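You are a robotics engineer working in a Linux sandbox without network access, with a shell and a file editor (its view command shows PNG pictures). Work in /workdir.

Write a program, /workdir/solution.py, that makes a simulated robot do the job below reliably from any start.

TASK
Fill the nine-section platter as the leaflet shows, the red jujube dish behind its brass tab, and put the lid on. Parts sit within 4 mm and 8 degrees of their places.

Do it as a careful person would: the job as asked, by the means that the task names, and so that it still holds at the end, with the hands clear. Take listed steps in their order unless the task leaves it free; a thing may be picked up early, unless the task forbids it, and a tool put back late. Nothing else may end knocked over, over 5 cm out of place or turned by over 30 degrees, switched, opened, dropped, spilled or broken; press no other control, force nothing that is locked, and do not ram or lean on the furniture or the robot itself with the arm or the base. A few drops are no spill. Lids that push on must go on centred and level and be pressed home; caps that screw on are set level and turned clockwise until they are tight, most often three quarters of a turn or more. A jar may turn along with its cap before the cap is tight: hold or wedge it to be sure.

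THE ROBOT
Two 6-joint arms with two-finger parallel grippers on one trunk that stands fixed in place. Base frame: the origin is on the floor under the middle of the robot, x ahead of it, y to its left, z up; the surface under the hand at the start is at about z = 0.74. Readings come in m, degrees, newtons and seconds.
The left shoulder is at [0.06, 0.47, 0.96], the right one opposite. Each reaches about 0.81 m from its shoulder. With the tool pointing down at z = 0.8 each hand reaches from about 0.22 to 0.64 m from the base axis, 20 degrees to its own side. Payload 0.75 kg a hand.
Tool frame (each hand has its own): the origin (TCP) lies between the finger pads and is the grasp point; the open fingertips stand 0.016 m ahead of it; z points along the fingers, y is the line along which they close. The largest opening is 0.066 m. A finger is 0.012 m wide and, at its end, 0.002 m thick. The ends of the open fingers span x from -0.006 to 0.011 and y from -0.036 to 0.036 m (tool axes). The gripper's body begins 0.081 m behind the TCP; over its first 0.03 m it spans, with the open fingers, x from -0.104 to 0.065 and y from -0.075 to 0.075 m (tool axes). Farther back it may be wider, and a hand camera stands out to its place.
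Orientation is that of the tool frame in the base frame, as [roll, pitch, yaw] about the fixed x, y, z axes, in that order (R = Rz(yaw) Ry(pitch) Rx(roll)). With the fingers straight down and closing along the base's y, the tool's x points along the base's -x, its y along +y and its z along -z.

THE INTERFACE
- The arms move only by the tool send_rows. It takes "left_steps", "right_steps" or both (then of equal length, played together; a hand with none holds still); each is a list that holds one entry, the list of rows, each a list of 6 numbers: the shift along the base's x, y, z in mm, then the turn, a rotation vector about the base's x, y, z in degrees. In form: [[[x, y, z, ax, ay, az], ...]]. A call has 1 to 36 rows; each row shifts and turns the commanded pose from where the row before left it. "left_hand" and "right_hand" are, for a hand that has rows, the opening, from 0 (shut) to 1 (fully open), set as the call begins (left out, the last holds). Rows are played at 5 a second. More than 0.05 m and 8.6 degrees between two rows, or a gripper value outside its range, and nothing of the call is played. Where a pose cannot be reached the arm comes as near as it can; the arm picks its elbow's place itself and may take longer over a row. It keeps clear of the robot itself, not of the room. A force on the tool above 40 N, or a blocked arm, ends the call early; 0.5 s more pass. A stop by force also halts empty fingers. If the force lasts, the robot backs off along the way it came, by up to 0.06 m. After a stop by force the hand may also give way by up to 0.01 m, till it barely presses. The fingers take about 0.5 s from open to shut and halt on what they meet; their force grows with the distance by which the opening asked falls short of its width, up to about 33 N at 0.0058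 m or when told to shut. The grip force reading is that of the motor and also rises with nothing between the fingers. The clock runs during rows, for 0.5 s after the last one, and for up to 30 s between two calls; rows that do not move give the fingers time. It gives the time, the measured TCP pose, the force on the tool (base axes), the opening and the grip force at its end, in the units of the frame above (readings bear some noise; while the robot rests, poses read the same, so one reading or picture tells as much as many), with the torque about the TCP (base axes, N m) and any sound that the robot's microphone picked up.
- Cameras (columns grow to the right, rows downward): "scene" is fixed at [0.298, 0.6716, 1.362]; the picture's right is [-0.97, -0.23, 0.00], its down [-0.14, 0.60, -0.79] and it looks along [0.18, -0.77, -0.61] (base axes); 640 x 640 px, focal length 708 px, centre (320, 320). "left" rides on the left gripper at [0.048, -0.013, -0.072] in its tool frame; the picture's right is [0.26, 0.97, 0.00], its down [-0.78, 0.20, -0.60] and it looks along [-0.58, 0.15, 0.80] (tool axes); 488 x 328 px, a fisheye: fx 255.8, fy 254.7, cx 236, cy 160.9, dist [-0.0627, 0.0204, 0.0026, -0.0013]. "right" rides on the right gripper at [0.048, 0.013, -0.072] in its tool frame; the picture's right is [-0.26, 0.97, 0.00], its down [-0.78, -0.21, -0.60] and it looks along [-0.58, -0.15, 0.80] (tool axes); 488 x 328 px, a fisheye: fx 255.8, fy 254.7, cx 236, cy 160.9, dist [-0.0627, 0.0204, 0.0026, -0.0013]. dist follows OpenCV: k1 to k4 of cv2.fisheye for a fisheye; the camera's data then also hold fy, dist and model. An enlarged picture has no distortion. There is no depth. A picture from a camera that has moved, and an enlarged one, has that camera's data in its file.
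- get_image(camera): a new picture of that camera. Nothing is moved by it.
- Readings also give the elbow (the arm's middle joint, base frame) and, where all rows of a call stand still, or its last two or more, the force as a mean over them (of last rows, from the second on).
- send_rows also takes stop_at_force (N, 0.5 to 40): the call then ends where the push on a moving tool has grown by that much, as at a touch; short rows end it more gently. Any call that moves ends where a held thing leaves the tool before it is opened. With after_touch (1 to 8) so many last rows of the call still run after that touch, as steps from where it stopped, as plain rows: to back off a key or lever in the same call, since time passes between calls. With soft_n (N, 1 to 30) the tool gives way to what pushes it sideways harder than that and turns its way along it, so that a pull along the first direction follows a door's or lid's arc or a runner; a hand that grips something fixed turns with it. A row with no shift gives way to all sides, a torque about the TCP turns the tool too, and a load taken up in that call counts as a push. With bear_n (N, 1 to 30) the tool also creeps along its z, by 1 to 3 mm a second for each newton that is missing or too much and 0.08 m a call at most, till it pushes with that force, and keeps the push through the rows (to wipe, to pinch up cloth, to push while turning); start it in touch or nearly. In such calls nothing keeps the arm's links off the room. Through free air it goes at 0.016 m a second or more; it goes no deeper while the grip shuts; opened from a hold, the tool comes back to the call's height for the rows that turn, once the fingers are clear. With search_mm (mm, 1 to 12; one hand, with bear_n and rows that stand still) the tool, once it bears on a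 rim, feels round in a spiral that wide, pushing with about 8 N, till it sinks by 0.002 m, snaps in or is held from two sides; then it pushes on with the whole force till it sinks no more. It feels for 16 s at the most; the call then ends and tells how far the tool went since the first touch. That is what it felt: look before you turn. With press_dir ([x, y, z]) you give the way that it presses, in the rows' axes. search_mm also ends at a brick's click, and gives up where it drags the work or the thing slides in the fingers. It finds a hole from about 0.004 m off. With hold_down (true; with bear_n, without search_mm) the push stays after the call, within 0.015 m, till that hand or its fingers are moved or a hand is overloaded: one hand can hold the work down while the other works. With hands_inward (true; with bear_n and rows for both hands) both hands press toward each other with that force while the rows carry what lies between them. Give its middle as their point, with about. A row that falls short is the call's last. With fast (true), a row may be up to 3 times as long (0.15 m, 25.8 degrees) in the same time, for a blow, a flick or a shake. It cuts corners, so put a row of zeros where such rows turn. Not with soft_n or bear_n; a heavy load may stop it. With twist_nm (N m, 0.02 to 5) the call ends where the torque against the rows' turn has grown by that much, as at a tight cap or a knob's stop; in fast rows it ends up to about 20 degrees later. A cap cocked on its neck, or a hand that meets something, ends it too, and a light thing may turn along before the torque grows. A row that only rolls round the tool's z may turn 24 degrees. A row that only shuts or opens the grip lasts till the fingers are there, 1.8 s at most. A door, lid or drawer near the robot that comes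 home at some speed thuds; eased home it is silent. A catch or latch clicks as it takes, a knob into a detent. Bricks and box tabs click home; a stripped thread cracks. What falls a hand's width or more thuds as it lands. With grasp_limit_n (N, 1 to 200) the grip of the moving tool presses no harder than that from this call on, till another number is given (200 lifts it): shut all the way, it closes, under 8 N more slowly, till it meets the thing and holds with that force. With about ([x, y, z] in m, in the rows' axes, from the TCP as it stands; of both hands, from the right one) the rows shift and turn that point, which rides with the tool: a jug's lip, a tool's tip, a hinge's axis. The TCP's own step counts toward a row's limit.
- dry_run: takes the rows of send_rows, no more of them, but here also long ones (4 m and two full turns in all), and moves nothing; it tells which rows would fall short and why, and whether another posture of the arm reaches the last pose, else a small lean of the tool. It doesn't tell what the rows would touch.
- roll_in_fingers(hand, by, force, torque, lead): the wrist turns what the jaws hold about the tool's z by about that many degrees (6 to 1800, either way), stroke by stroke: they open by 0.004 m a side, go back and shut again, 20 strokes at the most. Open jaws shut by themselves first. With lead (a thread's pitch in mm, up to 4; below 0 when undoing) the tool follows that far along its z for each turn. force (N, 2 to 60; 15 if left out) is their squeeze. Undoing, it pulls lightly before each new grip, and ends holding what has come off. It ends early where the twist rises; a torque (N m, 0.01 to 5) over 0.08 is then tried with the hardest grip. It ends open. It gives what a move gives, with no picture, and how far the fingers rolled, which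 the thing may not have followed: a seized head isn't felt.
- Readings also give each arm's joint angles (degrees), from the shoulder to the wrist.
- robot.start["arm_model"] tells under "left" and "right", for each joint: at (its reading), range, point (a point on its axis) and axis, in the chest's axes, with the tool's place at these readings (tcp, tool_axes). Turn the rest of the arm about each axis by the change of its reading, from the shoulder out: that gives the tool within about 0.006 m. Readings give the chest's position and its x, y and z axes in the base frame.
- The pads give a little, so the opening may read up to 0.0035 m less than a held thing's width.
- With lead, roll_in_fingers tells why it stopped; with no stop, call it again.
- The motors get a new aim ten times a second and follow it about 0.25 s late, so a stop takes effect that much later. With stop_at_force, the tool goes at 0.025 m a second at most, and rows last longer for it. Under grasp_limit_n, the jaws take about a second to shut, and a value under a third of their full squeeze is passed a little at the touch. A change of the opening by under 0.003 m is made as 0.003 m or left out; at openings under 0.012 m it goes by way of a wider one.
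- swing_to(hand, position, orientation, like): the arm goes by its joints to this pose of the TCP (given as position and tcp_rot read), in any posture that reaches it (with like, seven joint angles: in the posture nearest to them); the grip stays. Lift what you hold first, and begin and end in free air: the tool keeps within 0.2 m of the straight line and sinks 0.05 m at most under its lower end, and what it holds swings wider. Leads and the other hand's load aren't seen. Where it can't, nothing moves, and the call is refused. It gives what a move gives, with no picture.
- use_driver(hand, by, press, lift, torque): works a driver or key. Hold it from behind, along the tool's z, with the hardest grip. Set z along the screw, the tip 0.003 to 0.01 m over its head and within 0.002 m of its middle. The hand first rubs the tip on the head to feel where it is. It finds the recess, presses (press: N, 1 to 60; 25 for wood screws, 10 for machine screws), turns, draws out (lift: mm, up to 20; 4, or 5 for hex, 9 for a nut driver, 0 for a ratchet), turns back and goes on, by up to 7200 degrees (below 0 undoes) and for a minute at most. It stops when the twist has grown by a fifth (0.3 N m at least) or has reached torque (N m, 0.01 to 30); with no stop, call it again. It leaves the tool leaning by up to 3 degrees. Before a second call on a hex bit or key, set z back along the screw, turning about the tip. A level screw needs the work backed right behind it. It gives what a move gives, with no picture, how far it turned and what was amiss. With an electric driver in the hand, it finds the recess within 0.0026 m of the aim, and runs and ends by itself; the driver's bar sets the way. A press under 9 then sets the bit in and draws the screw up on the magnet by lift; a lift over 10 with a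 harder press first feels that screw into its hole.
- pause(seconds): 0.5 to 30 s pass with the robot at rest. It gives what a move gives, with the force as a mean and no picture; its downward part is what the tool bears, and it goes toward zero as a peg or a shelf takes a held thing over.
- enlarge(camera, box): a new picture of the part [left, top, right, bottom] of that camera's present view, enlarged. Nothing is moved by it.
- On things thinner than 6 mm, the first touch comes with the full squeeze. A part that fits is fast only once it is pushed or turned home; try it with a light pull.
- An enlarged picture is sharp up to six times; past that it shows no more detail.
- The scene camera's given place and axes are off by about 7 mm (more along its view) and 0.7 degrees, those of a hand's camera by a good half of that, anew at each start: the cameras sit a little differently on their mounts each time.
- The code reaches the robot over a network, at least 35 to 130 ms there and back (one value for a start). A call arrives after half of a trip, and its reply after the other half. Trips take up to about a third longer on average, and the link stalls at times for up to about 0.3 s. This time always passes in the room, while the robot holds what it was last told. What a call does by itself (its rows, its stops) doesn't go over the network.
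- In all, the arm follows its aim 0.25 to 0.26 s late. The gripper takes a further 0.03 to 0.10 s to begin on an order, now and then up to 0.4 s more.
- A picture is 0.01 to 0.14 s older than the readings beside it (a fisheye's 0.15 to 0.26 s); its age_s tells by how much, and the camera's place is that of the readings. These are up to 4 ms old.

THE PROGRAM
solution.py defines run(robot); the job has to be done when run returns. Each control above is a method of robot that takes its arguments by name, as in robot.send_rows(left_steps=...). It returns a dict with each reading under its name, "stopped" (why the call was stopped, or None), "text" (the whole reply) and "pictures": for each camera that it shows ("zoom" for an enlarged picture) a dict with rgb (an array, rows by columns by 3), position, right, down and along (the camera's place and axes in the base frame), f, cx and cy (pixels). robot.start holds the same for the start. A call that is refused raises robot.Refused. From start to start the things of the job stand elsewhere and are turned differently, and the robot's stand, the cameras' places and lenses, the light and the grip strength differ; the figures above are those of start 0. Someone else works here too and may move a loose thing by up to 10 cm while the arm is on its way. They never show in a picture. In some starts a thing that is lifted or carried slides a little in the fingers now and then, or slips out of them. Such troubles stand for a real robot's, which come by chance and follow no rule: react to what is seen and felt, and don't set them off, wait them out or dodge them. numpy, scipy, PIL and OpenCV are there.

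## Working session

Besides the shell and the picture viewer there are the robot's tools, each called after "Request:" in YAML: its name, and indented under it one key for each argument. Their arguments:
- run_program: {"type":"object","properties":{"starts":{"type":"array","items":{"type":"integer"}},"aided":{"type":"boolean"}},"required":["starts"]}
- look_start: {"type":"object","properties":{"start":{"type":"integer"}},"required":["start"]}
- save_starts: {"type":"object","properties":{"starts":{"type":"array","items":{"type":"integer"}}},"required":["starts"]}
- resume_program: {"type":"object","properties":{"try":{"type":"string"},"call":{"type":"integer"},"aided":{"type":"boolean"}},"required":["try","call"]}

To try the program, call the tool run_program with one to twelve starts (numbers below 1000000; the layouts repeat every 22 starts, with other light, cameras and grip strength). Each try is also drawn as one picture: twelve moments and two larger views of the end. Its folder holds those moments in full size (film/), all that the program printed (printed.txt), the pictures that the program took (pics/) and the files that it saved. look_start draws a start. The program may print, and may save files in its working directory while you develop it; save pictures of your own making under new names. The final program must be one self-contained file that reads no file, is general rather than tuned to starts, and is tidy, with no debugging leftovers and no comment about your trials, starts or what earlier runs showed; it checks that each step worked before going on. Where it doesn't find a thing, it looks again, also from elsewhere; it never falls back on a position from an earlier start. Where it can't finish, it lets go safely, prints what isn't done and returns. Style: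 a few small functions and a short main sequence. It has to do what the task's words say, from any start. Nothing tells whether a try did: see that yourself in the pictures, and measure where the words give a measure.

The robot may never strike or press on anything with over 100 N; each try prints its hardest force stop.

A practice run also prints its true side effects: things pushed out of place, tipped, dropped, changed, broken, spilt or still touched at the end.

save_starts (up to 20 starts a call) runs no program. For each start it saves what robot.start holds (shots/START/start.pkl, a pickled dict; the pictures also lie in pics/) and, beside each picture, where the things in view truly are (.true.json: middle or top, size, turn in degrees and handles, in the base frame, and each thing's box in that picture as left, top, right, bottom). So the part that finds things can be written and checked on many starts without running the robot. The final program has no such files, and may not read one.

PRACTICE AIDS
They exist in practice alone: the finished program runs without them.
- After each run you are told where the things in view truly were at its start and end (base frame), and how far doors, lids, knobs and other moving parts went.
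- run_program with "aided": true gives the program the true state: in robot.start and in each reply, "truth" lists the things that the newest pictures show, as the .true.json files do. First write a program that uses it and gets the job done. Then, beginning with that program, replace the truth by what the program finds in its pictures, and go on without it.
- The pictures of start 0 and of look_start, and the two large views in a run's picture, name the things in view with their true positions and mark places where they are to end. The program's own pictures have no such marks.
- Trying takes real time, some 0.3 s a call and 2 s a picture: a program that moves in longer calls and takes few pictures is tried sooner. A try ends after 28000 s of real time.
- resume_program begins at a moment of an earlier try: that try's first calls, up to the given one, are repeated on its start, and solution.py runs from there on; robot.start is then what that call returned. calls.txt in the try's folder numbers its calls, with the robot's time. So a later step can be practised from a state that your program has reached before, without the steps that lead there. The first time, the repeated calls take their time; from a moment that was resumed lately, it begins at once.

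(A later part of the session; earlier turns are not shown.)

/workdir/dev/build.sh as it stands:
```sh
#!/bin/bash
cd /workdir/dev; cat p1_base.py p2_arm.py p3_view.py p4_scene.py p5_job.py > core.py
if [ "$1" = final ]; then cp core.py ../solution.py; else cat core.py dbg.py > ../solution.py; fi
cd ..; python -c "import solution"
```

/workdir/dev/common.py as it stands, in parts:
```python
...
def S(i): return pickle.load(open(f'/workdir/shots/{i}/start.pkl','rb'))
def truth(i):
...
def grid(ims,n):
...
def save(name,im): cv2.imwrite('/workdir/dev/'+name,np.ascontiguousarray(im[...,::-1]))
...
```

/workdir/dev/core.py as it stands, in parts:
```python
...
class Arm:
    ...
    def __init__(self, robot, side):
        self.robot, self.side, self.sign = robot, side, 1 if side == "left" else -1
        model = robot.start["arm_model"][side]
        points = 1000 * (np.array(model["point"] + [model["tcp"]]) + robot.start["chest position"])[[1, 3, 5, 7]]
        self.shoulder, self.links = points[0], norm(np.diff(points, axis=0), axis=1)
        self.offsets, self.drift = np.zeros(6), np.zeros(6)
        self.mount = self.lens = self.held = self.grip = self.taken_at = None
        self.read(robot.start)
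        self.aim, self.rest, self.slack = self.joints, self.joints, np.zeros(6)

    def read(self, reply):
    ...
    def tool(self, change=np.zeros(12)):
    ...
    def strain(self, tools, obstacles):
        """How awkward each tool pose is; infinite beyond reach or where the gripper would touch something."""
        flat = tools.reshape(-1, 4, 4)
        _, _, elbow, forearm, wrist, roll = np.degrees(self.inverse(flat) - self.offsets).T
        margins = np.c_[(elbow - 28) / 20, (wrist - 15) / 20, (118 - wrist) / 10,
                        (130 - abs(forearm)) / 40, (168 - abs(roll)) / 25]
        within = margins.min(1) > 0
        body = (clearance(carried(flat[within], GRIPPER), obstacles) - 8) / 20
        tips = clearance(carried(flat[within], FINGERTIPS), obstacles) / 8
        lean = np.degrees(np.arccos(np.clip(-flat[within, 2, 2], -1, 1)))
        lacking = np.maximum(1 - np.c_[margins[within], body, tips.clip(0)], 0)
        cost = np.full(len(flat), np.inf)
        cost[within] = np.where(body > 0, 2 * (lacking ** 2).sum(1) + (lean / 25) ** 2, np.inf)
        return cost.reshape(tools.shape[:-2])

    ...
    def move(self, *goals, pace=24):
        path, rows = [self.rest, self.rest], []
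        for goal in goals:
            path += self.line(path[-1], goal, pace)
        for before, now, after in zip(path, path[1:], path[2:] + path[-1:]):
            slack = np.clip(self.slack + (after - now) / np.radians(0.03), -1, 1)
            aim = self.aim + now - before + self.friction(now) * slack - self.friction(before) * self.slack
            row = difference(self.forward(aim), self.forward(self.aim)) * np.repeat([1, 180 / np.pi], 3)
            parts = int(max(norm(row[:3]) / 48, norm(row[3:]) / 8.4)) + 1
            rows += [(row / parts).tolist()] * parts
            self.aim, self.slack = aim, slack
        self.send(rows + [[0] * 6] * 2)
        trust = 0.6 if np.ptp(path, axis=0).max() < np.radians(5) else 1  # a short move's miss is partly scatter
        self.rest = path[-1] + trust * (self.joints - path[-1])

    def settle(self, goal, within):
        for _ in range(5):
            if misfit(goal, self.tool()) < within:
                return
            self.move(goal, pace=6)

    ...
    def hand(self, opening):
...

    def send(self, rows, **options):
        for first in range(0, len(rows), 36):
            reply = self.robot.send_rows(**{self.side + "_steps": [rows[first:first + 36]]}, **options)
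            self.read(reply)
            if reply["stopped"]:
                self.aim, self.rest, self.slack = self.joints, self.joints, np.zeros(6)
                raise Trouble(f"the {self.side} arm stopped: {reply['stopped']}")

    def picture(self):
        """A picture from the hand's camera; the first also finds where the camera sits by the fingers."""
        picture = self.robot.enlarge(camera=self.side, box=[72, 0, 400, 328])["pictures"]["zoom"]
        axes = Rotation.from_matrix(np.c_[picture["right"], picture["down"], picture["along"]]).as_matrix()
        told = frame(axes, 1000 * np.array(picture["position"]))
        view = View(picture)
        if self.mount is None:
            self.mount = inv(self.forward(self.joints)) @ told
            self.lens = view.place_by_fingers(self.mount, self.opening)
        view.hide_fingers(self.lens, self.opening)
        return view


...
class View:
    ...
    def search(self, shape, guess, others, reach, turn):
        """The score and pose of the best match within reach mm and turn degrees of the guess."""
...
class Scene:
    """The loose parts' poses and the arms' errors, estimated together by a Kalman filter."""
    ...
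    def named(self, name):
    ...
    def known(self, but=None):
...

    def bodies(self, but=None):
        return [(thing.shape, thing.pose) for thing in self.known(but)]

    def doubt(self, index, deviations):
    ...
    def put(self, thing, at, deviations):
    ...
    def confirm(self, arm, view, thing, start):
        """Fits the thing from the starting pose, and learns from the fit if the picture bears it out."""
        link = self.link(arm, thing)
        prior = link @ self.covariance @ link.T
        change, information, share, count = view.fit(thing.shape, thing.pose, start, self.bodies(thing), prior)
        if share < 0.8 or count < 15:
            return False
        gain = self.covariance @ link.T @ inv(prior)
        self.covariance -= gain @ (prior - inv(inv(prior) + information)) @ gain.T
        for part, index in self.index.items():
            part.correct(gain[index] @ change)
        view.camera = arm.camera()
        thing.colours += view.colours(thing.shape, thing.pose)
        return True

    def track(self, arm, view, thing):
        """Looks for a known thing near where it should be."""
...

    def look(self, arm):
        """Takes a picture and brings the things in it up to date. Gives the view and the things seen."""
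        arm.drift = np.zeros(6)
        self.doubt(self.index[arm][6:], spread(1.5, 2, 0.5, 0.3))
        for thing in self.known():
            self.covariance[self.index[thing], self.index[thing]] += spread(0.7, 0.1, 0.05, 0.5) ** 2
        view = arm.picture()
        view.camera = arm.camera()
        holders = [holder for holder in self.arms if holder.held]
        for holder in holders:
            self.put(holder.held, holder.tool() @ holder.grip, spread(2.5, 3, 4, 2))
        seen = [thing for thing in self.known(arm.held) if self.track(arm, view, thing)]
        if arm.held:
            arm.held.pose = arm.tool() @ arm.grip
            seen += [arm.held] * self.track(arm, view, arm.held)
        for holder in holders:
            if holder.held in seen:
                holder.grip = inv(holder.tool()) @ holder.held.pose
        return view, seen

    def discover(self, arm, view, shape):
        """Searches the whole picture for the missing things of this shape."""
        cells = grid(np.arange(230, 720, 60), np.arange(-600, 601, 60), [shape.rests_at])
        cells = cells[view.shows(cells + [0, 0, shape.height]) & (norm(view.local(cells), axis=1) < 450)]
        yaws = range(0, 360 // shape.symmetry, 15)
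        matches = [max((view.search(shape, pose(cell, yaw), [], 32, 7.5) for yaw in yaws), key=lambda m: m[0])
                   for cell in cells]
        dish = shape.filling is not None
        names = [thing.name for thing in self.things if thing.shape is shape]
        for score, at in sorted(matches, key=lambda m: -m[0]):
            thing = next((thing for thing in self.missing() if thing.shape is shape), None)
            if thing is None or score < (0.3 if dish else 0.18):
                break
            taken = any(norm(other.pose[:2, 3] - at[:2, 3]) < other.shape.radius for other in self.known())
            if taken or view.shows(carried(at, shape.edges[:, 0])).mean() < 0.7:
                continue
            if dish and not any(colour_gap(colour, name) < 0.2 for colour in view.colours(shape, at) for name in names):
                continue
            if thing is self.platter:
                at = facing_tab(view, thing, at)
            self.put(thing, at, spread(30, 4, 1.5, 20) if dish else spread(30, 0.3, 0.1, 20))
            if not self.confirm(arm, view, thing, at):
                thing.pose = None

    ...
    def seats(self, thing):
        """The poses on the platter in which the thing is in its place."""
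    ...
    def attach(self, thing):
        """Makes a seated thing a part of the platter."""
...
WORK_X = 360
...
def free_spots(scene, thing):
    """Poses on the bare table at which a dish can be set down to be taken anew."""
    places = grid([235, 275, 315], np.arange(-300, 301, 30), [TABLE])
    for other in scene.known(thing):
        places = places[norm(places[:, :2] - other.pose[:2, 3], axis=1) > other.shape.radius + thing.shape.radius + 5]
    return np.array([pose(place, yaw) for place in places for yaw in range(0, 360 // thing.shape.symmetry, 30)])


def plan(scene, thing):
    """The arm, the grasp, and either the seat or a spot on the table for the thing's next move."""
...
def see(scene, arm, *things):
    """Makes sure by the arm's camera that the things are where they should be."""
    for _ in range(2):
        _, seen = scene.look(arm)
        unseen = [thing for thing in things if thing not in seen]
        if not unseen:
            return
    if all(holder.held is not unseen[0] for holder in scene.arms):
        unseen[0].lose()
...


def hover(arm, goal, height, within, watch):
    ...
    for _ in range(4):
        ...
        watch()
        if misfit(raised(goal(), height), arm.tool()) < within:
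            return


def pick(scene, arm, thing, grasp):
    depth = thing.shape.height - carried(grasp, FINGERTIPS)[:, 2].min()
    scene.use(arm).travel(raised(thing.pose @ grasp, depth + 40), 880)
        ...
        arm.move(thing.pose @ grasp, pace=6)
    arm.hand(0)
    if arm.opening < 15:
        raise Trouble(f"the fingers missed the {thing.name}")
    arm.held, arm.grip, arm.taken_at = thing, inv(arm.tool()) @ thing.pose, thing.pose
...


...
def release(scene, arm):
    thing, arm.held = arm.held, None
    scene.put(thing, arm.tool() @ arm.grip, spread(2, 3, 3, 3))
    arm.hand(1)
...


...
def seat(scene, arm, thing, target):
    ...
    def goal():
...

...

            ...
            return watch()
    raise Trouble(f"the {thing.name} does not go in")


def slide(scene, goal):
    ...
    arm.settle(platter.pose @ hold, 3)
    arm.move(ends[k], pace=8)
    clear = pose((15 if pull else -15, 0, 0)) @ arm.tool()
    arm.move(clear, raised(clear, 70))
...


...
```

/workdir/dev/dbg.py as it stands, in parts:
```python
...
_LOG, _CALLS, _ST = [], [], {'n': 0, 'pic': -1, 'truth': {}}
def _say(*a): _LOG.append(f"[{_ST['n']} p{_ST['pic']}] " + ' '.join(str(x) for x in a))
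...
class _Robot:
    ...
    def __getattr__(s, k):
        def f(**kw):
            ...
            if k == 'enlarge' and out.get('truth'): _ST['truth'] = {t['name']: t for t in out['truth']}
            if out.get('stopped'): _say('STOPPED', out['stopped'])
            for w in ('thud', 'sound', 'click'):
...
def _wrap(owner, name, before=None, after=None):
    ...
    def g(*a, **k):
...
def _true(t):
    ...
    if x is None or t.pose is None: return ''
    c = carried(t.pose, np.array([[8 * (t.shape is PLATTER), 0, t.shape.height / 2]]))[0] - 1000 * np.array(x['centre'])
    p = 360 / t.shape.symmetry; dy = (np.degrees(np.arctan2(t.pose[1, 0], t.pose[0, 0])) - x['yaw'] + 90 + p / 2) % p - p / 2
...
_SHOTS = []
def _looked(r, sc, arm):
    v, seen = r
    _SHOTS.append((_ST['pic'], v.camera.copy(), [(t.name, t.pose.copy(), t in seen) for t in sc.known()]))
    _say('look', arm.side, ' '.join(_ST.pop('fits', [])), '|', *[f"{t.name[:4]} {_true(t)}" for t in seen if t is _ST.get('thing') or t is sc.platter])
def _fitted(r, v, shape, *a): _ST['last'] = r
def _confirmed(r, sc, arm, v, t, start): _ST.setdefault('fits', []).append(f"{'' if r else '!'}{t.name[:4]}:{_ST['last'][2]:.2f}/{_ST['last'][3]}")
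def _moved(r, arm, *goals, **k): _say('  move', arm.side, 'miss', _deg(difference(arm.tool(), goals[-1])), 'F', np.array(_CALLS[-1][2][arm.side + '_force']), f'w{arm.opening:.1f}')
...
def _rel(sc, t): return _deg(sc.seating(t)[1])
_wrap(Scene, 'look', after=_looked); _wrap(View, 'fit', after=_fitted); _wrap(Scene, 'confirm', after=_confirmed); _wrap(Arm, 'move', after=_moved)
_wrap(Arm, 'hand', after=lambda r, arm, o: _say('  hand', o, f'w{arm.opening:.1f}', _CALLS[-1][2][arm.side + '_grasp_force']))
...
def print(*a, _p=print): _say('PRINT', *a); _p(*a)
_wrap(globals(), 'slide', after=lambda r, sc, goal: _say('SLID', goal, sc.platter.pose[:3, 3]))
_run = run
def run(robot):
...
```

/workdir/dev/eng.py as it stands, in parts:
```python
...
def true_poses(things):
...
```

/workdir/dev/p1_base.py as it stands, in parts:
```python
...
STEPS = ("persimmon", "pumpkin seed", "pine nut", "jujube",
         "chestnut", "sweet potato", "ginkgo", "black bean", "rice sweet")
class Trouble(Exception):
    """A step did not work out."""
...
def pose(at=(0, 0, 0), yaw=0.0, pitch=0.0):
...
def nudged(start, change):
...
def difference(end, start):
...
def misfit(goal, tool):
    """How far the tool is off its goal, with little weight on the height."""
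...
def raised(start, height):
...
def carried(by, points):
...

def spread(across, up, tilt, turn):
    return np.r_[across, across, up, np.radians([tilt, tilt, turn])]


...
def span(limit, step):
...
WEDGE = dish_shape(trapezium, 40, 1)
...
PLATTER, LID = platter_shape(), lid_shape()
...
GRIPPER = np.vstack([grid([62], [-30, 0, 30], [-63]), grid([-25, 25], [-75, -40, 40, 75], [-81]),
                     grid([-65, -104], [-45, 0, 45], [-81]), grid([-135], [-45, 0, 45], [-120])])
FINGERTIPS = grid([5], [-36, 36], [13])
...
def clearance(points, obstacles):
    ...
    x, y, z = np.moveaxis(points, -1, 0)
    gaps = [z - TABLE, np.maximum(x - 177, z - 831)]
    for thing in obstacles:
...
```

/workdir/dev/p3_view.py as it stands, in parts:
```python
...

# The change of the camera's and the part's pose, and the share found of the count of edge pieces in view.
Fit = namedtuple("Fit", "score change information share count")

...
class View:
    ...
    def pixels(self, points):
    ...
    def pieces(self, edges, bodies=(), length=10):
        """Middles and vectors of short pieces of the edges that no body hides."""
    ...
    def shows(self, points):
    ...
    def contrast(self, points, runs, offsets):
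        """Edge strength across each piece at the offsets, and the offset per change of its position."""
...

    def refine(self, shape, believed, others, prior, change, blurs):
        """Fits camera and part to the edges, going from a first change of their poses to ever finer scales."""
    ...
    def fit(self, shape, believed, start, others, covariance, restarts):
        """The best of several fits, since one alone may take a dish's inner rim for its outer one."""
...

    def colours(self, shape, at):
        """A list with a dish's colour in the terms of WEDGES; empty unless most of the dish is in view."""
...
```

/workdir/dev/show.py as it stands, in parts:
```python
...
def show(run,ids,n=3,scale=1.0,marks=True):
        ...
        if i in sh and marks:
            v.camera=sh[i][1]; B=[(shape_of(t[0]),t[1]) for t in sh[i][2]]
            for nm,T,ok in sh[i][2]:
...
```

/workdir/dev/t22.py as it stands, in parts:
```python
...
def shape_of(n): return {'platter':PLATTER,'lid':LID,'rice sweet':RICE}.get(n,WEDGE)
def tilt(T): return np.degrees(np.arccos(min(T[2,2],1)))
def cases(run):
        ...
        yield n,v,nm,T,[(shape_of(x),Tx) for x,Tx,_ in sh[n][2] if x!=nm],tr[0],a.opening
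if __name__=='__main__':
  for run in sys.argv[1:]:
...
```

```bash
cd /workdir/dev; cat > t23.py <<'E'
from t22 import *
import common
def crop(v,fits,T,sh,B,S=2.6,w=215):
    c=v.pixels(T[:3,3]+[0,0,35]); x0,y0=(c-w/2).astype(int).clip(0,488-w)
    im=cv2.resize((255*(v.image[y0:y0+w,x0:x0+w]/255.)**.7).astype(np.uint8),None,fx=S,fy=S,interpolation=cv2.INTER_CUBIC); cam=v.camera
    for f,col in zip(fits,((0,255,255),(255,0,255))):
        v.camera=nudged(cam,f.change[:6]); at=nudged(T,f.change[6:]); X,d=v.pieces(carried(at,sh.edges),B+[(sh,at)],10)
        for p in v.pixels(X): cv2.circle(im,tuple((((p-[x0,y0]+.5)*S-.5)*16).astype(int).tolist()),20,col,-1,cv2.LINE_AA,4)
    v.camera=cam; return im
if __name__=='__main__':
  ims=[]
  for n,v,nm,T,B,tr,op in cases('008_start2'):
    if n==55:
        T0=T.copy(); T0[:3,:3]=pose(yaw=np.degrees(np.arctan2(T[1,0],T[0,0])))[:3,:3]; T0[:3,3]=carried(T,np.array([[0,0,40.]]))[0]-[0,0,40]
        a=v.fit(WEDGE,T0,T0,B,np.diag(np.r_[spread(.3,.3,.1,.1),spread(2.5,3,.3,2)]**2),16)
        b=v.fit(WEDGE,T0,T0,B,np.diag(np.r_[spread(.3,.3,.1,.1),spread(2.5,3,4,2)]**2),16)
        c=v.fit(WEDGE,T,T,B,np.diag(np.r_[spread(.3,.3,.1,.1),spread(2.5,3,4,2)]**2),0)
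        for f in (a,b,c): print(round(f.score,1),f.share,f.count,f.change[6:]*np.repeat([1,57.3],3))
        ims+=[crop(v,[a],T0,WEDGE,B),crop(v,[c],T,WEDGE,B)]; break
  common.save('a.png',common.grid(ims,2))
E
python t23.py
```

```text
53.3 1.0 106 [ 1.8  0.1  1.2 -0.   0.   0.8]
53.3 1.0 106 [ 1.7 -0.   1.2 -0.2  0.2  0.8]
49.0 0.9705882352941176 102 [ 2.5  0.9 -1.6  0.5 -2.  -0.1]
```

View /workdir/dev/a.png

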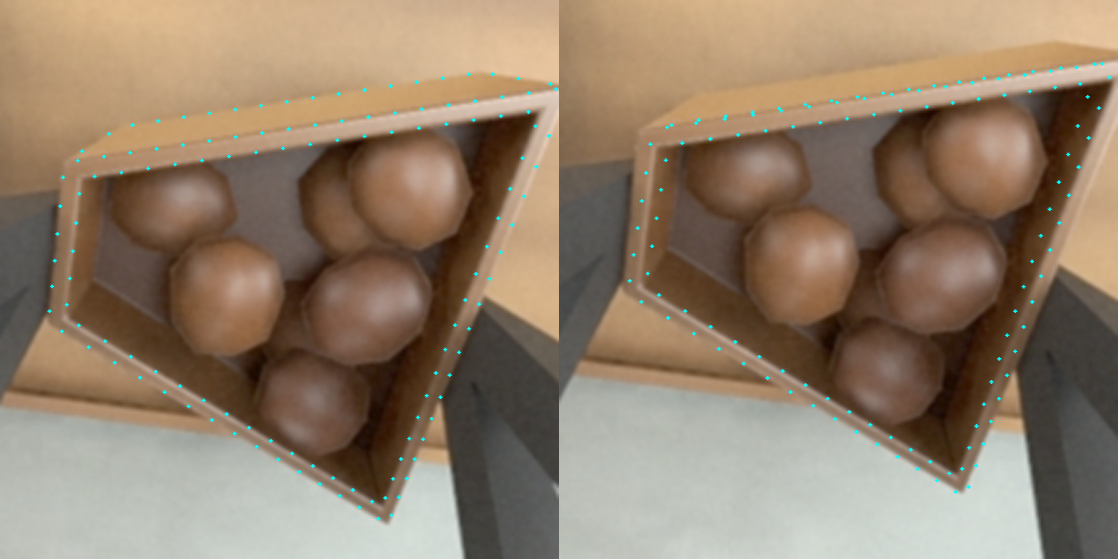

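```bash
cd /workdir/dev; python - <<'E'
s=open('p3_view.py').read(); i=s.index('    def refine('); j=s.index('    def colours(')
s=s[:i]+'''    def weights(self, points, runs):
        """How much each piece counts; pieces that fall on the same stretch of the picture share it."""
        at = self.pixels(points) @ [1, 1j]
        along = (self.pixels(points + runs / 2) - self.pixels(points - runs / 2)) @ [1, 1j] + 1e-9
        apart = (at - at[:, None]) * abs(along[:, None]) / along[:, None]
        return abs(along) / 10 / (np.exp(-apart.real ** 2 / 50 - apart.imag ** 2 / 8) @ (abs(along) / 12.5)).clip(1)

    def fit(self, shape, believed, start, others, covariance, blurs=(5, 3, 2, 1.4, 1)):
        """Fits camera and part to the edges, going from the starting pose to ever finer scales."""
        camera, prior = self.camera, inv(covariance)
        change = np.r_[np.zeros(6), difference(start, believed)]
        for blur in blurs:
            self.camera, at = nudged(camera, change[:6]), nudged(believed, change[6:])
            points, runs = self.pieces(carried(at, shape.edges), others + [(shape, at)])
            shown = self.shows(points)
            if shown.sum() < 15:
                self.camera = camera
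                return Fit(-np.inf, 0, change, None)
            points, runs, offsets = points[shown], runs[shown], span(3 * blur + 2, 0.5 if blur > 2 else 0.25)
            strength, slopes = self.contrast(points, runs, offsets)
            peaks = strength * (strength >= np.roll(strength, 1, 1)) * (strength > np.roll(strength, -1, 1))
            peaks = 3 * peaks ** 2 / (peaks ** 2 + 0.05 ** 2) * np.sqrt(peaks / (peaks + 0.15))
            rates = np.c_[-slopes, np.cross(slopes, points - self.camera[:3, 3]), slopes, np.cross(points - at[:3, 3], slopes)]
            weights, step = self.weights(points, runs), np.zeros(12)
            for _ in range(8):
                pull = peaks * np.exp(-0.5 * ((offsets - (rates @ step)[:, None]) / blur) ** 2)
                support = pull.sum(1)
                weighted = rates.T * weights * support / (support + 0.5) / (2 * blur ** 2)
                information = weighted @ rates
                step = np.linalg.solve(information + prior, weighted @ (pull @ offsets / (support + 1e-9)) - prior @ change)
            change = change + step
        self.camera = camera
        score = (weights @ np.log(support + 0.5) - change @ prior @ change) / 2
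        return Fit(score, np.mean(support > 0.5), change, information)

    def best_fit(self, shape, believed, starts, others, covariance):
        """Takes the best of many starts, since one fit alone may mistake a dish's inner rim for its outer one."""
        fits = [self.fit(shape, believed, start, others, covariance, (5, 3, 2, 1.4, 1)[first:])
                for start in starts for first in (0, 2)]
        return max(fits, key=lambda fit: fit.score)

'''+s[j:]
s=s.replace('''# The change of the camera's and the part's pose, and the share found of the count of edge pieces in view.
Fit = namedtuple("Fit", "score change information share count")''','''# share: how much of the edges in view was found; change: that of the camera's and of the part's pose.
Fit = namedtuple("Fit", "score share change information")''')
open('p3_view.py','w').write(s)
E
./build.sh
cat > t24.py <<'E'
from t22 import *
def level(T,h):
    L=pose(yaw=np.degrees(np.arctan2(T[1,0],T[0,0]))); L[:3,3]=carried(T,np.array([[0,0,h]]))[0]-[0,0,h]; return L
def tipped(T,h): return [T]+[T@pose((0,0,h),w,a)@pose((0,0,-h),-w) for a in(6,13) for w in range(0,360,60)]
for run in sys.argv[1:]:
    E=[]; t0=time.time()
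    for n,v,nm,T,B,tr,op in cases(run):
        sh=shape_of(nm); L=nudged(level(T,sh.height),np.random.default_rng(n).normal(size=6)*spread(.7,.7,0,.7)); cam=spread(.1,.1,.03,.03)
        a=v.best_fit(sh,L,[L]+[nudged(L,np.r_[d,0,0,0,0]) for d in((1.5,0),(-1.5,0),(0,1.5),(0,-1.5))],B,np.diag(np.r_[cam,spread(2.5,3,.4,2)]**2))
        b=v.best_fit(sh,L,tipped(L,sh.height),B,np.diag(np.r_[cam,spread(8,6,10,4)]**2)); tb=tilt(nudged(L,b.change[6:]))
        E.append((tr['tilt'],tb,b.score-a.score,a.share))
        if tr['tilt']>2 or b.score-a.score>3 or tb>5: print(n,nm[:5],tr['tilt'],f'{tb:.0f} {a.score:.0f}+{b.score-a.score:.1f}',end=' | ')
    E=np.array(E); k=E[:,0]<=2; print('\n',run,len(E),np.percentile(abs(E[k,1]-E[k,0]),[50,90,100]),np.percentile(E[k,2],[50,90,100]),E[k,3].min().round(2),round(time.time()-t0))
E
(python t24.py 008_start2 > o1 &  python t24.py 008_start1 008_start0 > o2; wait); cat o1 o2
```

```text
34 pumpk 0 5 40+1.1 | 52 jujub 0 5 41+2.3 | 56 chest 8 8 39+15.6 | 57 chest 9 10 39+15.6 | 58 chest 10 11 40+12.1 | 59 chest 10 11 40+14.3 | 60 chest 10 9 41+16.2 | 61 chest 10 13 40+11.0 | 62 chest 11 10 40+15.1 | 63 chest 10 9 41+12.4 | 64 chest 11 11 38+14.7 | 65 chest 11 11 41+15.4 | 66 chest 12 12 38+16.8 | 67 chest 10 11 40+16.4 | 68 chest 10 9 40+8.2 | 69 chest 12 10 40+11.7 | 70 chest 12 11 40+16.7 | 71 chest 12 12 38+18.0 | 72 chest 11 10 40+16.9 | 73 chest 10 10 32+15.4 | 77 sweet 3 3 43+9.8 | 87 ginkg 1 2 46+7.1 | 
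 008_start2 82 [0.5 0.9 5.1] [0.5 1.9 7.1] 0.9 59
26 pumpk 0 2 43+9.1 | 43 jujub 1 7 50+7.4 | 65 sweet 1 6 52+7.8 | 84 black 3 3 38+12.8 | 86 black 1 4 42+4.6 | 91 rice  1 1 37+3.7 | 
 008_start1 83 [0.5 1.1 6.2] [0.4 1.7 9.1] 0.85 62
28 pumpk 0 5 45+6.3 | 74 ginkg 0 2 45+4.6 | 85 black 1 2 54+3.9 | 92 rice  1 1 40+4.0 | 93 rice  1 1 42+3.8 | 
 008_start0 87 [0.4 0.7 4.5] [0.4 2.4 6.3] 0.89 63
```

```bash
cd /workdir/dev; cat > t25.py <<'E'
from t23 import *
def level(T,h):
    L=pose(yaw=np.degrees(np.arctan2(T[1,0],T[0,0]))); L[:3,3]=carried(T,np.array([[0,0,h]]))[0]-[0,0,h]; return L
def tipped(T,h): return [T]+[T@pose((0,0,h),w,a)@pose((0,0,-h),-w) for a in(6,13) for w in range(0,360,60)]
ims=[]
for run,ids in (('008_start1',(43,65)),('008_start0',(28,))):
    for n,v,nm,T,B,tr,op in cases(run):
        if n not in ids: continue
        sh=shape_of(nm); L=nudged(level(T,sh.height),np.random.default_rng(n).normal(size=6)*spread(.7,.7,0,.7)); cam=spread(.1,.1,.03,.03)
        a=v.best_fit(sh,L,[L]+[nudged(L,np.r_[d,0,0,0,0]) for d in((1.5,0),(-1.5,0),(0,1.5),(0,-1.5))],B,np.diag(np.r_[cam,spread(2.5,3,.4,2)]**2))
        b=v.best_fit(sh,L,tipped(L,sh.height),B,np.diag(np.r_[cam,spread(8,6,10,4)]**2))
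        ims.append(crop(v,[a,b],L,sh,B,2.2))
common.save('a.png',common.grid(ims,3))
E
python t25.py
```

```text
(no output)
```

View /workdir/dev/a.png

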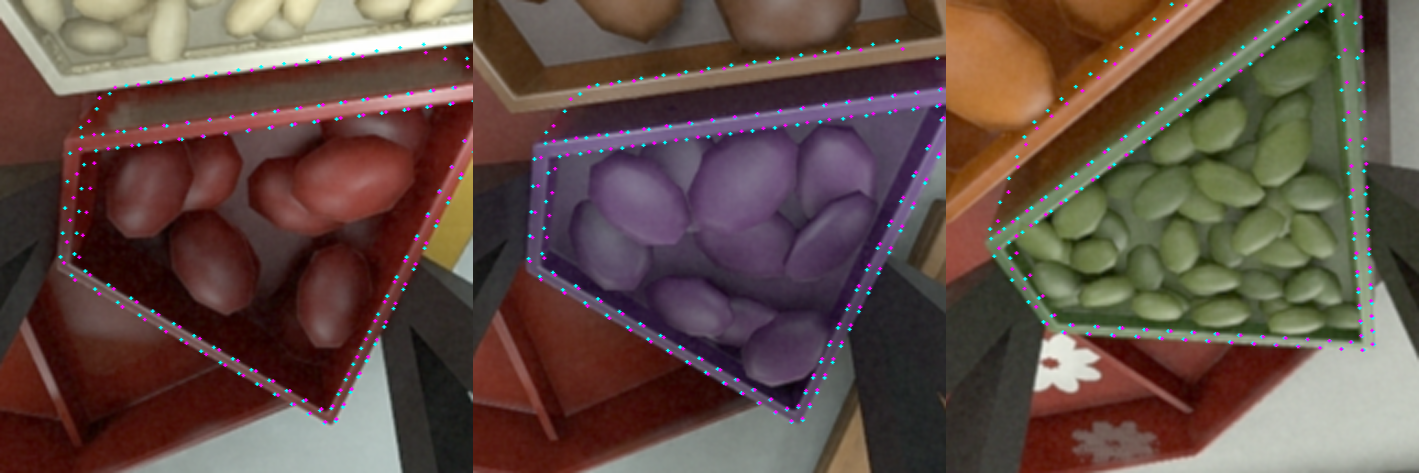

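```bash
cd /workdir/dev; cat > sub.py <<'E'
def sub(f,a,b):
    s=open(f).read(); assert s.count(a)==1,(f,a,s.count(a)); open(f,'w').write(s.replace(a,b))
def between(f,a,b,new):
    s=open(f).read(); i=s.index(a); j=s.index(b,i) if b else len(s); open(f,'w').write(s[:i]+new+s[j:])
E
python - <<'E'
from sub import *
sub('p1_base.py','''def spread(''','''def levelled(at, height):
    """The pose stood upright, with the point at this height on its axis left where it is."""
    return pose(at[:3, 3] + height * (at[:3, 2] - [0, 0, 1]), np.degrees(np.arctan2(at[1, 0], at[0, 0])))


def tipped(at, height):
    """The pose, and others tilted in all directions about the point at this height on its axis."""
    return [at] + [at @ pose((0, 0, height), way, tilt) @ pose((0, 0, -height), -way)
                   for tilt in (7, 15) for way in range(0, 360, 60)]


def spread(''')
sub('p1_base.py','''grid([-135], [-45, 0, 45], [-120])])''','''grid([-135], [-45, 0, 45], [-120]),
                     grid([-17, 20], [-53, 53], [-30]), grid([-19, 21], [-66, 66], [-43]), grid([-19, 19], [-73, 73], [-60])])''')
sub('p1_base.py','np.maximum(x - 177, z - 831)','np.maximum(x - 187, z - 841)')
sub('p2_arm.py','''        self.mount = self.lens = self.held = self.grip = self.taken_at = None
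''','''        self.mount = self.lens = self.held = self.grip = self.taken_at = None
        self.failures = []
''')
sub('p2_arm.py','''        return cost.reshape(tools.shape[:-2])''','''        for failure in self.failures:
            cost += 8 * np.exp(-(((flat - failure)[:, :3] / [0.4, 0.4, 0.4, 40]) ** 2).sum((1, 2)))
        return cost.reshape(tools.shape[:-2])''')
between('p2_arm.py','        self.send(rows + [[0] * 6] * 2)','    def settle(','''        if self.send(rows + [[0] * 6] * 2):
            trust = 0.6 if np.ptp(path, axis=0).max() < np.radians(5) else 1  # a short move's miss is partly scatter
            self.rest = path[-1] + trust * (self.joints - path[-1])

''')
between('p2_arm.py','    def send(','    def picture(','''    def send(self, rows, **options):
        """Plays the rows; gives whether the arm could follow them all."""
        for first in range(0, len(rows), 36):
            reply = self.robot.send_rows(**{self.side + "_steps": [rows[first:first + 36]]}, **options)
            self.read(reply)
            if reply["stopped"] or "out of reach" in reply["text"]:
                self.aim, self.rest, self.slack = self.joints, self.joints, np.zeros(6)
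                if reply["stopped"]:
                    raise Trouble(f"the {self.side} arm stopped: {reply['stopped']}")
                return False
        return True

''')
sub('p4_scene.py','''        change, information, share, count = view.fit(thing.shape, thing.pose, start, self.bodies(thing), prior)
        if share < 0.8 or count < 15:
            return False
''','''        fit = view.best_fit(thing.shape, thing.pose, [start], self.bodies(thing), prior)
        if fit.share < 0.8:
            return False
''')
sub('p4_scene.py','inv(prior) + information','inv(prior) + fit.information')
sub('p4_scene.py','gain[index] @ change','gain[index] @ fit.change')
between('p4_scene.py','    def look(','    def discover(','''    def examine(self, view, thing, expected):
        """Fits a thing seen from near. It is as tilted as expected unless another tilt fits clearly better."""
        def best(starts, tilt):
            deviations = np.r_[spread(0.1, 0.1, 0.03, 0.03), spread(6, 5, tilt, 4)]
            return view.best_fit(thing.shape, expected, starts, others, np.diag(deviations ** 2))

        others = self.bodies(thing)
        _, found = view.search(thing.shape, expected, others, 10, 8)
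        firm, free = best([expected, found], 0.3), best([thing.pose] + tipped(found, thing.shape.height), 12)
        fit = free if free.score > firm.score + 5 else firm
        if fit.share >= 0.8:
            thing.pose = nudged(expected, fit.change[6:])
        return fit.share >= 0.8

    def look(self, arm, subject=None):
        """Takes a picture and brings the things in it up to date. Gives the view and the things seen."""
        arm.drift = np.zeros(6)
        self.doubt(self.index[arm][6:], spread(1.5, 2, 0.5, 0.3))
        for thing in self.known():
            self.covariance[self.index[thing], self.index[thing]] += spread(0.7, 0.1, 0.05, 0.5) ** 2
        view = arm.picture()
        view.camera = arm.camera()
        holder = self.holder(subject)
        if holder:
            subject.pose = holder.tool() @ holder.grip
        seen = [thing for thing in self.known(subject if holder else None) if self.track(arm, view, thing)]
        if holder:
            seen += [subject] * self.examine(view, subject, holder.tool() @ holder.grip)
            holder.grip = inv(holder.tool()) @ subject.pose
        elif subject not in (None, self.platter):
            seen += [subject] * self.examine(view, subject, levelled(subject.pose, subject.shape.height))
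        return view, seen

''')
sub('p4_scene.py','''    def bodies(self''','''    def holder(self, thing):
        return next((arm for arm in self.arms if arm.held and arm.held is thing), None)

    def bodies(self''')
sub('p4_scene.py','spread(30, 4, 1.5, 20) if dish','spread(30, 4, 0.5, 20) if dish')
sub('p5_job.py','_, seen = scene.look(arm)','_, seen = scene.look(arm, things[0])')
sub('p5_job.py','    if all(holder.held is not unseen[0] for holder in scene.arms):','    if not scene.holder(unseen[0]):')
sub('p5_job.py','''        if misfit(raised(goal(), height), arm.tool()) < within:
            return
''','''        if misfit(raised(goal(), height), arm.tool()) < within:
            return
    if misfit(raised(goal(), height), arm.tool()) > within + 2:
        arm.failures.append(goal())
        raise Trouble(f"the {arm.side} hand does not get there")
''')
sub('p5_job.py','''    arm.hand(0)
    if arm.opening < 15:
        raise''','''    if misfit(thing.pose @ grasp, arm.tool()) < 3.5:
        arm.hand(0)
    if not 15 < arm.opening < 63:
        arm.failures.append(thing.pose @ grasp)
        raise''')
sub('p5_job.py','''    scene.put(thing, arm.tool() @ arm.grip, spread(2, 3, 3, 3))''','''    scene.put(thing, levelled(arm.tool() @ arm.grip, thing.shape.height), spread(2, 3, 0.5, 3))''')
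sub('p5_job.py','''    raise Trouble(f"the {thing.name} does not go in")''','''    arm.failures.append(goal())
    raise Trouble(f"the {thing.name} does not go in")''')
sub('p5_job.py','''    arm.move(ends[k], pace=8)
''','''    for share in (0.3, 0.6, 0.85, 1):
        arm.move(pose(share * (ends[k] - starts[k])[:3, 3]) @ starts[k], pace=8)
''')
sub('p5_job.py','grid([235, 275, 315]','grid([235, 255, 285, 315]')
sub('dbg.py','def _looked(r, sc, arm):','def _looked(r, sc, arm, sub=None):')
sub('dbg.py',"_wrap(View, 'fit', after=_fitted)","_wrap(View, 'best_fit', after=_fitted)")
sub('dbg.py',"def _fitted(r, v, shape, *a): _ST['last'] = r","def _fitted(r, v, shape, *a): _ST['prev'] = _ST.get('last'); _ST['last'] = r")
sub('dbg.py',"{_ST['last'][2]:.2f}/{_ST['last'][3]}","{_ST['last'].share:.2f}/{_ST['last'].score:.0f}")
sub('dbg.py',"_run = run","""_wrap(Scene, 'examine', after=lambda r, sc, v, t, e: _ST.setdefault('fits', []).append(f"EX{'' if r else '!'}:{_ST['prev'].share:.2f}/{_ST['prev'].score:.0f}{_ST['last'].score - _ST['prev'].score:+.0f},t{np.degrees(np.arccos(min(t.pose[2,2],1))):.0f}"))
_run = run""")
sub('dbg.py',"            if out.get('stopped')","            if 'out of reach' in out.get('text', ''): _say('REACH', out['text'].split('can: ')[1][:110])\n            if out.get('stopped')")
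sub('dbg.py',"for t in seen if t is","for t in dict.fromkeys(seen) if t is")
sub('dbg.py',"t.shape is PLATTER), 0, t.shape.height / 2]","t.name == 'platter'), 0, 17 if t.name == 'platter' else t.shape.height / 2]")
sub('dbg.py',"(t.name, t.pose.copy(), t in seen) for t in sc.known()]))","(t.name, t.pose.copy(), t in seen) for t in sc.known()], sc.platter.shape.edges, sc.platter.shape.solids))")
sub('show.py',"            v.camera=sh[i][1];","            if len(sh[i])>3: PLATTER.edges,PLATTER.solids=sh[i][3:]\n            v.camera=sh[i][1];")
E
./build.sh
cat > t26.py <<'E'
from common import S,truth
import eng
from core import *
import sys
np.set_printoptions(precision=0,suppress=True,linewidth=170)
class R:
    def __init__(s,i): s.start=S(i)
for i in range(0,22,int(sys.argv[1])):
    sc=Scene(R(i)); P=eng.true_poses([x for x in truth(i).values() if 'leaf' not in x['name']]); out=[]
    for x in sc.things:
        k=next((k for k in P if k.startswith(x.name+' d') or k=={'platter':'eight-sided platter','lid':'platter lid'}.get(x.name)),None)
        if k: x.pose=P[k].copy(); x.pose[:3,3]*=1000
    sc.platter.pose[0,3]=WORK_X+8
    for n in STEPS+('lid',):
        x=sc.named(n); o=n[:4]+':'
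        if x.pose is None: continue
        for _ in range(4):
            try: a,g,tg,inp=plan(sc,x)
            except Trouble: o+='NONE'; break
            T=sc.platter.pose@tg if inp else tg; O=sc.known(x); c=max(a.strain(x.pose@g,O),a.strain(T@g,O))
            o+=f"{a.side[0]}{np.degrees(np.arcsin(-g[2,0])):.0f}"+(f'({c:.0f})' if c>4.5 else '')+('' if inp else f'>{tg[0,3]:.0f}>'); x.pose=T
            if inp: break
        x.pose=sc.platter.pose@sc.seats(x)[0]; sc.attach(x); out.append(o)
    print(i,*out)
E
python t26.py 2
```

```text
0 pers:r0 pump:l0>285>r17 pine:r0 juju:l-10 ches:l0 swee:r17>285>r-10 gink:l10 blac:l10>315>l-17 rice:l24 lid:r0
2 pers:r0 pump:l10>235>r0 pine:r0 juju:l17 ches:l-10 swee:r-10 gink:l17 blac:l17>285>r10 rice:l30 lid:r0
4 pers:r0 pump:l0>235>r0 pine:r0 juju:l10 ches:l0 swee:r-10 gink:l10 blac:l10>235>r0 rice:l24 lid:r0
6 pers:r0 pump:l0>285>r-10 pine:r0 juju:l-24 ches:l-10 swee:r24>315>r0 gink:l17 blac:l-24>285>r0 rice:l40 lid:r0
8 pers:r0 pump:l-17 pine:r-10 juju:l-10 ches:l0 swee:r30(5)>255>l10 gink:l0 blac:l17>315>l-10 rice:l-24 lid:r-10
10 pers:r0 pump:l0>285>r-17 pine:r0 juju:l-10 ches:l0 swee:r17 gink:l10 blac:l10>315>l-17 rice:l24 lid:r0
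12 pers:r0 pump:l0>285>r17 pine:r0 juju:l10 ches:l0 swee:r24 gink:l10 blac:l17>315>l-24 rice:l30 lid:r0
14 pers:r0 pump:l-17 pine:r-10 juju:l-10 ches:l0 swee:r35>315>r30(5) gink:l0 blac:l17>315>l-10 rice:l30 lid:r10
16 pers:r0 pump:l0>235>r0 pine:r0 juju:l-10 ches:l0 swee:r24 gink:l10 blac:l10>315>l-17 rice:l-24 lid:r0
18 pers:r0 pump:l0>285>r17 pine:r0 juju:l-10 ches:l0 swee:r-10 gink:l10 blac:l10>315>l-24 rice:l24 lid:r0
20 pers:r0 pump:l10>235>r0 pine:r0 juju:l17 ches:l-10 swee:r17 gink:l17 blac:l17>285>r10 rice:l30 lid:r0
```

```bash
cd /workdir/dev; cat > summ.py <<'E'
import sys,glob,re,pickle,numpy as np
# compact verdict for each try of a run: true seating errors from the last truth that showed each part
W=["jujube","pine nut","pumpkin seed","persimmon","black bean","ginkgo","sweet potato","chestnut"]
for d in sorted(glob.glob(f'/workdir/runs/{sys.argv[1]}_start*'),key=lambda d:int(d.split('start')[1].split('_')[0])):
    L=open(d+'/log.txt').read().split('\n'); s,C,sh=pickle.load(open(d+'/log.pkl','rb')); last={}
    for k,kw,o in C:
        t={x['name']:x for x in o.get('truth',[])} if k=='enlarge' else {}
        if 'eight-sided platter' in t:
            p=t['eight-sided platter']; a=np.radians(p['yaw']-90); c=1000*np.array(p['centre'][:2])-8*np.array([np.cos(a),np.sin(a)])
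            for n,x in t.items():
                n=n.replace(' dish','')
                if n in W: b=a+np.radians(45*W.index(n)); e=1000*np.array(x['centre'][:2])-c-63.3*np.array([np.cos(b),np.sin(b)]); z=769
                elif n in('rice sweet','platter lid'): e=1000*np.array(x['centre'][:2])-c; z=777 if n[0]=='r' else 801
                else: continue
                last[n]=(np.linalg.norm(e),1000*x['centre'][2]-z,x['tilt'])
    bad={n[:9]:np.round(v).tolist() for n,v in last.items() if v[0]>3.5 or abs(v[1])>1.5 or v[2]>1}
    F=max(np.linalg.norm(o[k]) for _,_,o in C for k in('left_force','right_force') if k in o)
    ev=[re.sub(r' +',' ',l)[:95] for l in L if re.search('PRINT T|PRINT G|PRINT W|STOP|SOUND|REACH|EXC',l)]
    print(d.split('/')[-1],'calls',len(C),'reseat',sum('seated False' in l for l in L),f'F{F:.0f}',('truth %d BAD %s'%(len(last),bad) if bad else 'truth %d ok'%len(last)) if last else '')
    for e in ev[:int(sys.argv[2]) if len(sys.argv)>2 else 6]: print('   ',e)
E
python summ.py 008 1
```

```text
008_start0 calls 349 reseat 1 F24 truth 10 ok
008_start1 calls 333 reseat 0 F23 truth 10 ok
008_start2 calls 502 reseat 3 F16 truth 10 BAD {'black bea': [234.0, -9.0, 0.0], 'chestnut': [1.0, 7.0, 10.0], 'rice swee': [306.0, -2.0, 0.0], 'platter l': [418.0, -22.0, 0.0]}
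    [33 p11] PRINT Trying again: the persimmon is not where it should be.
```

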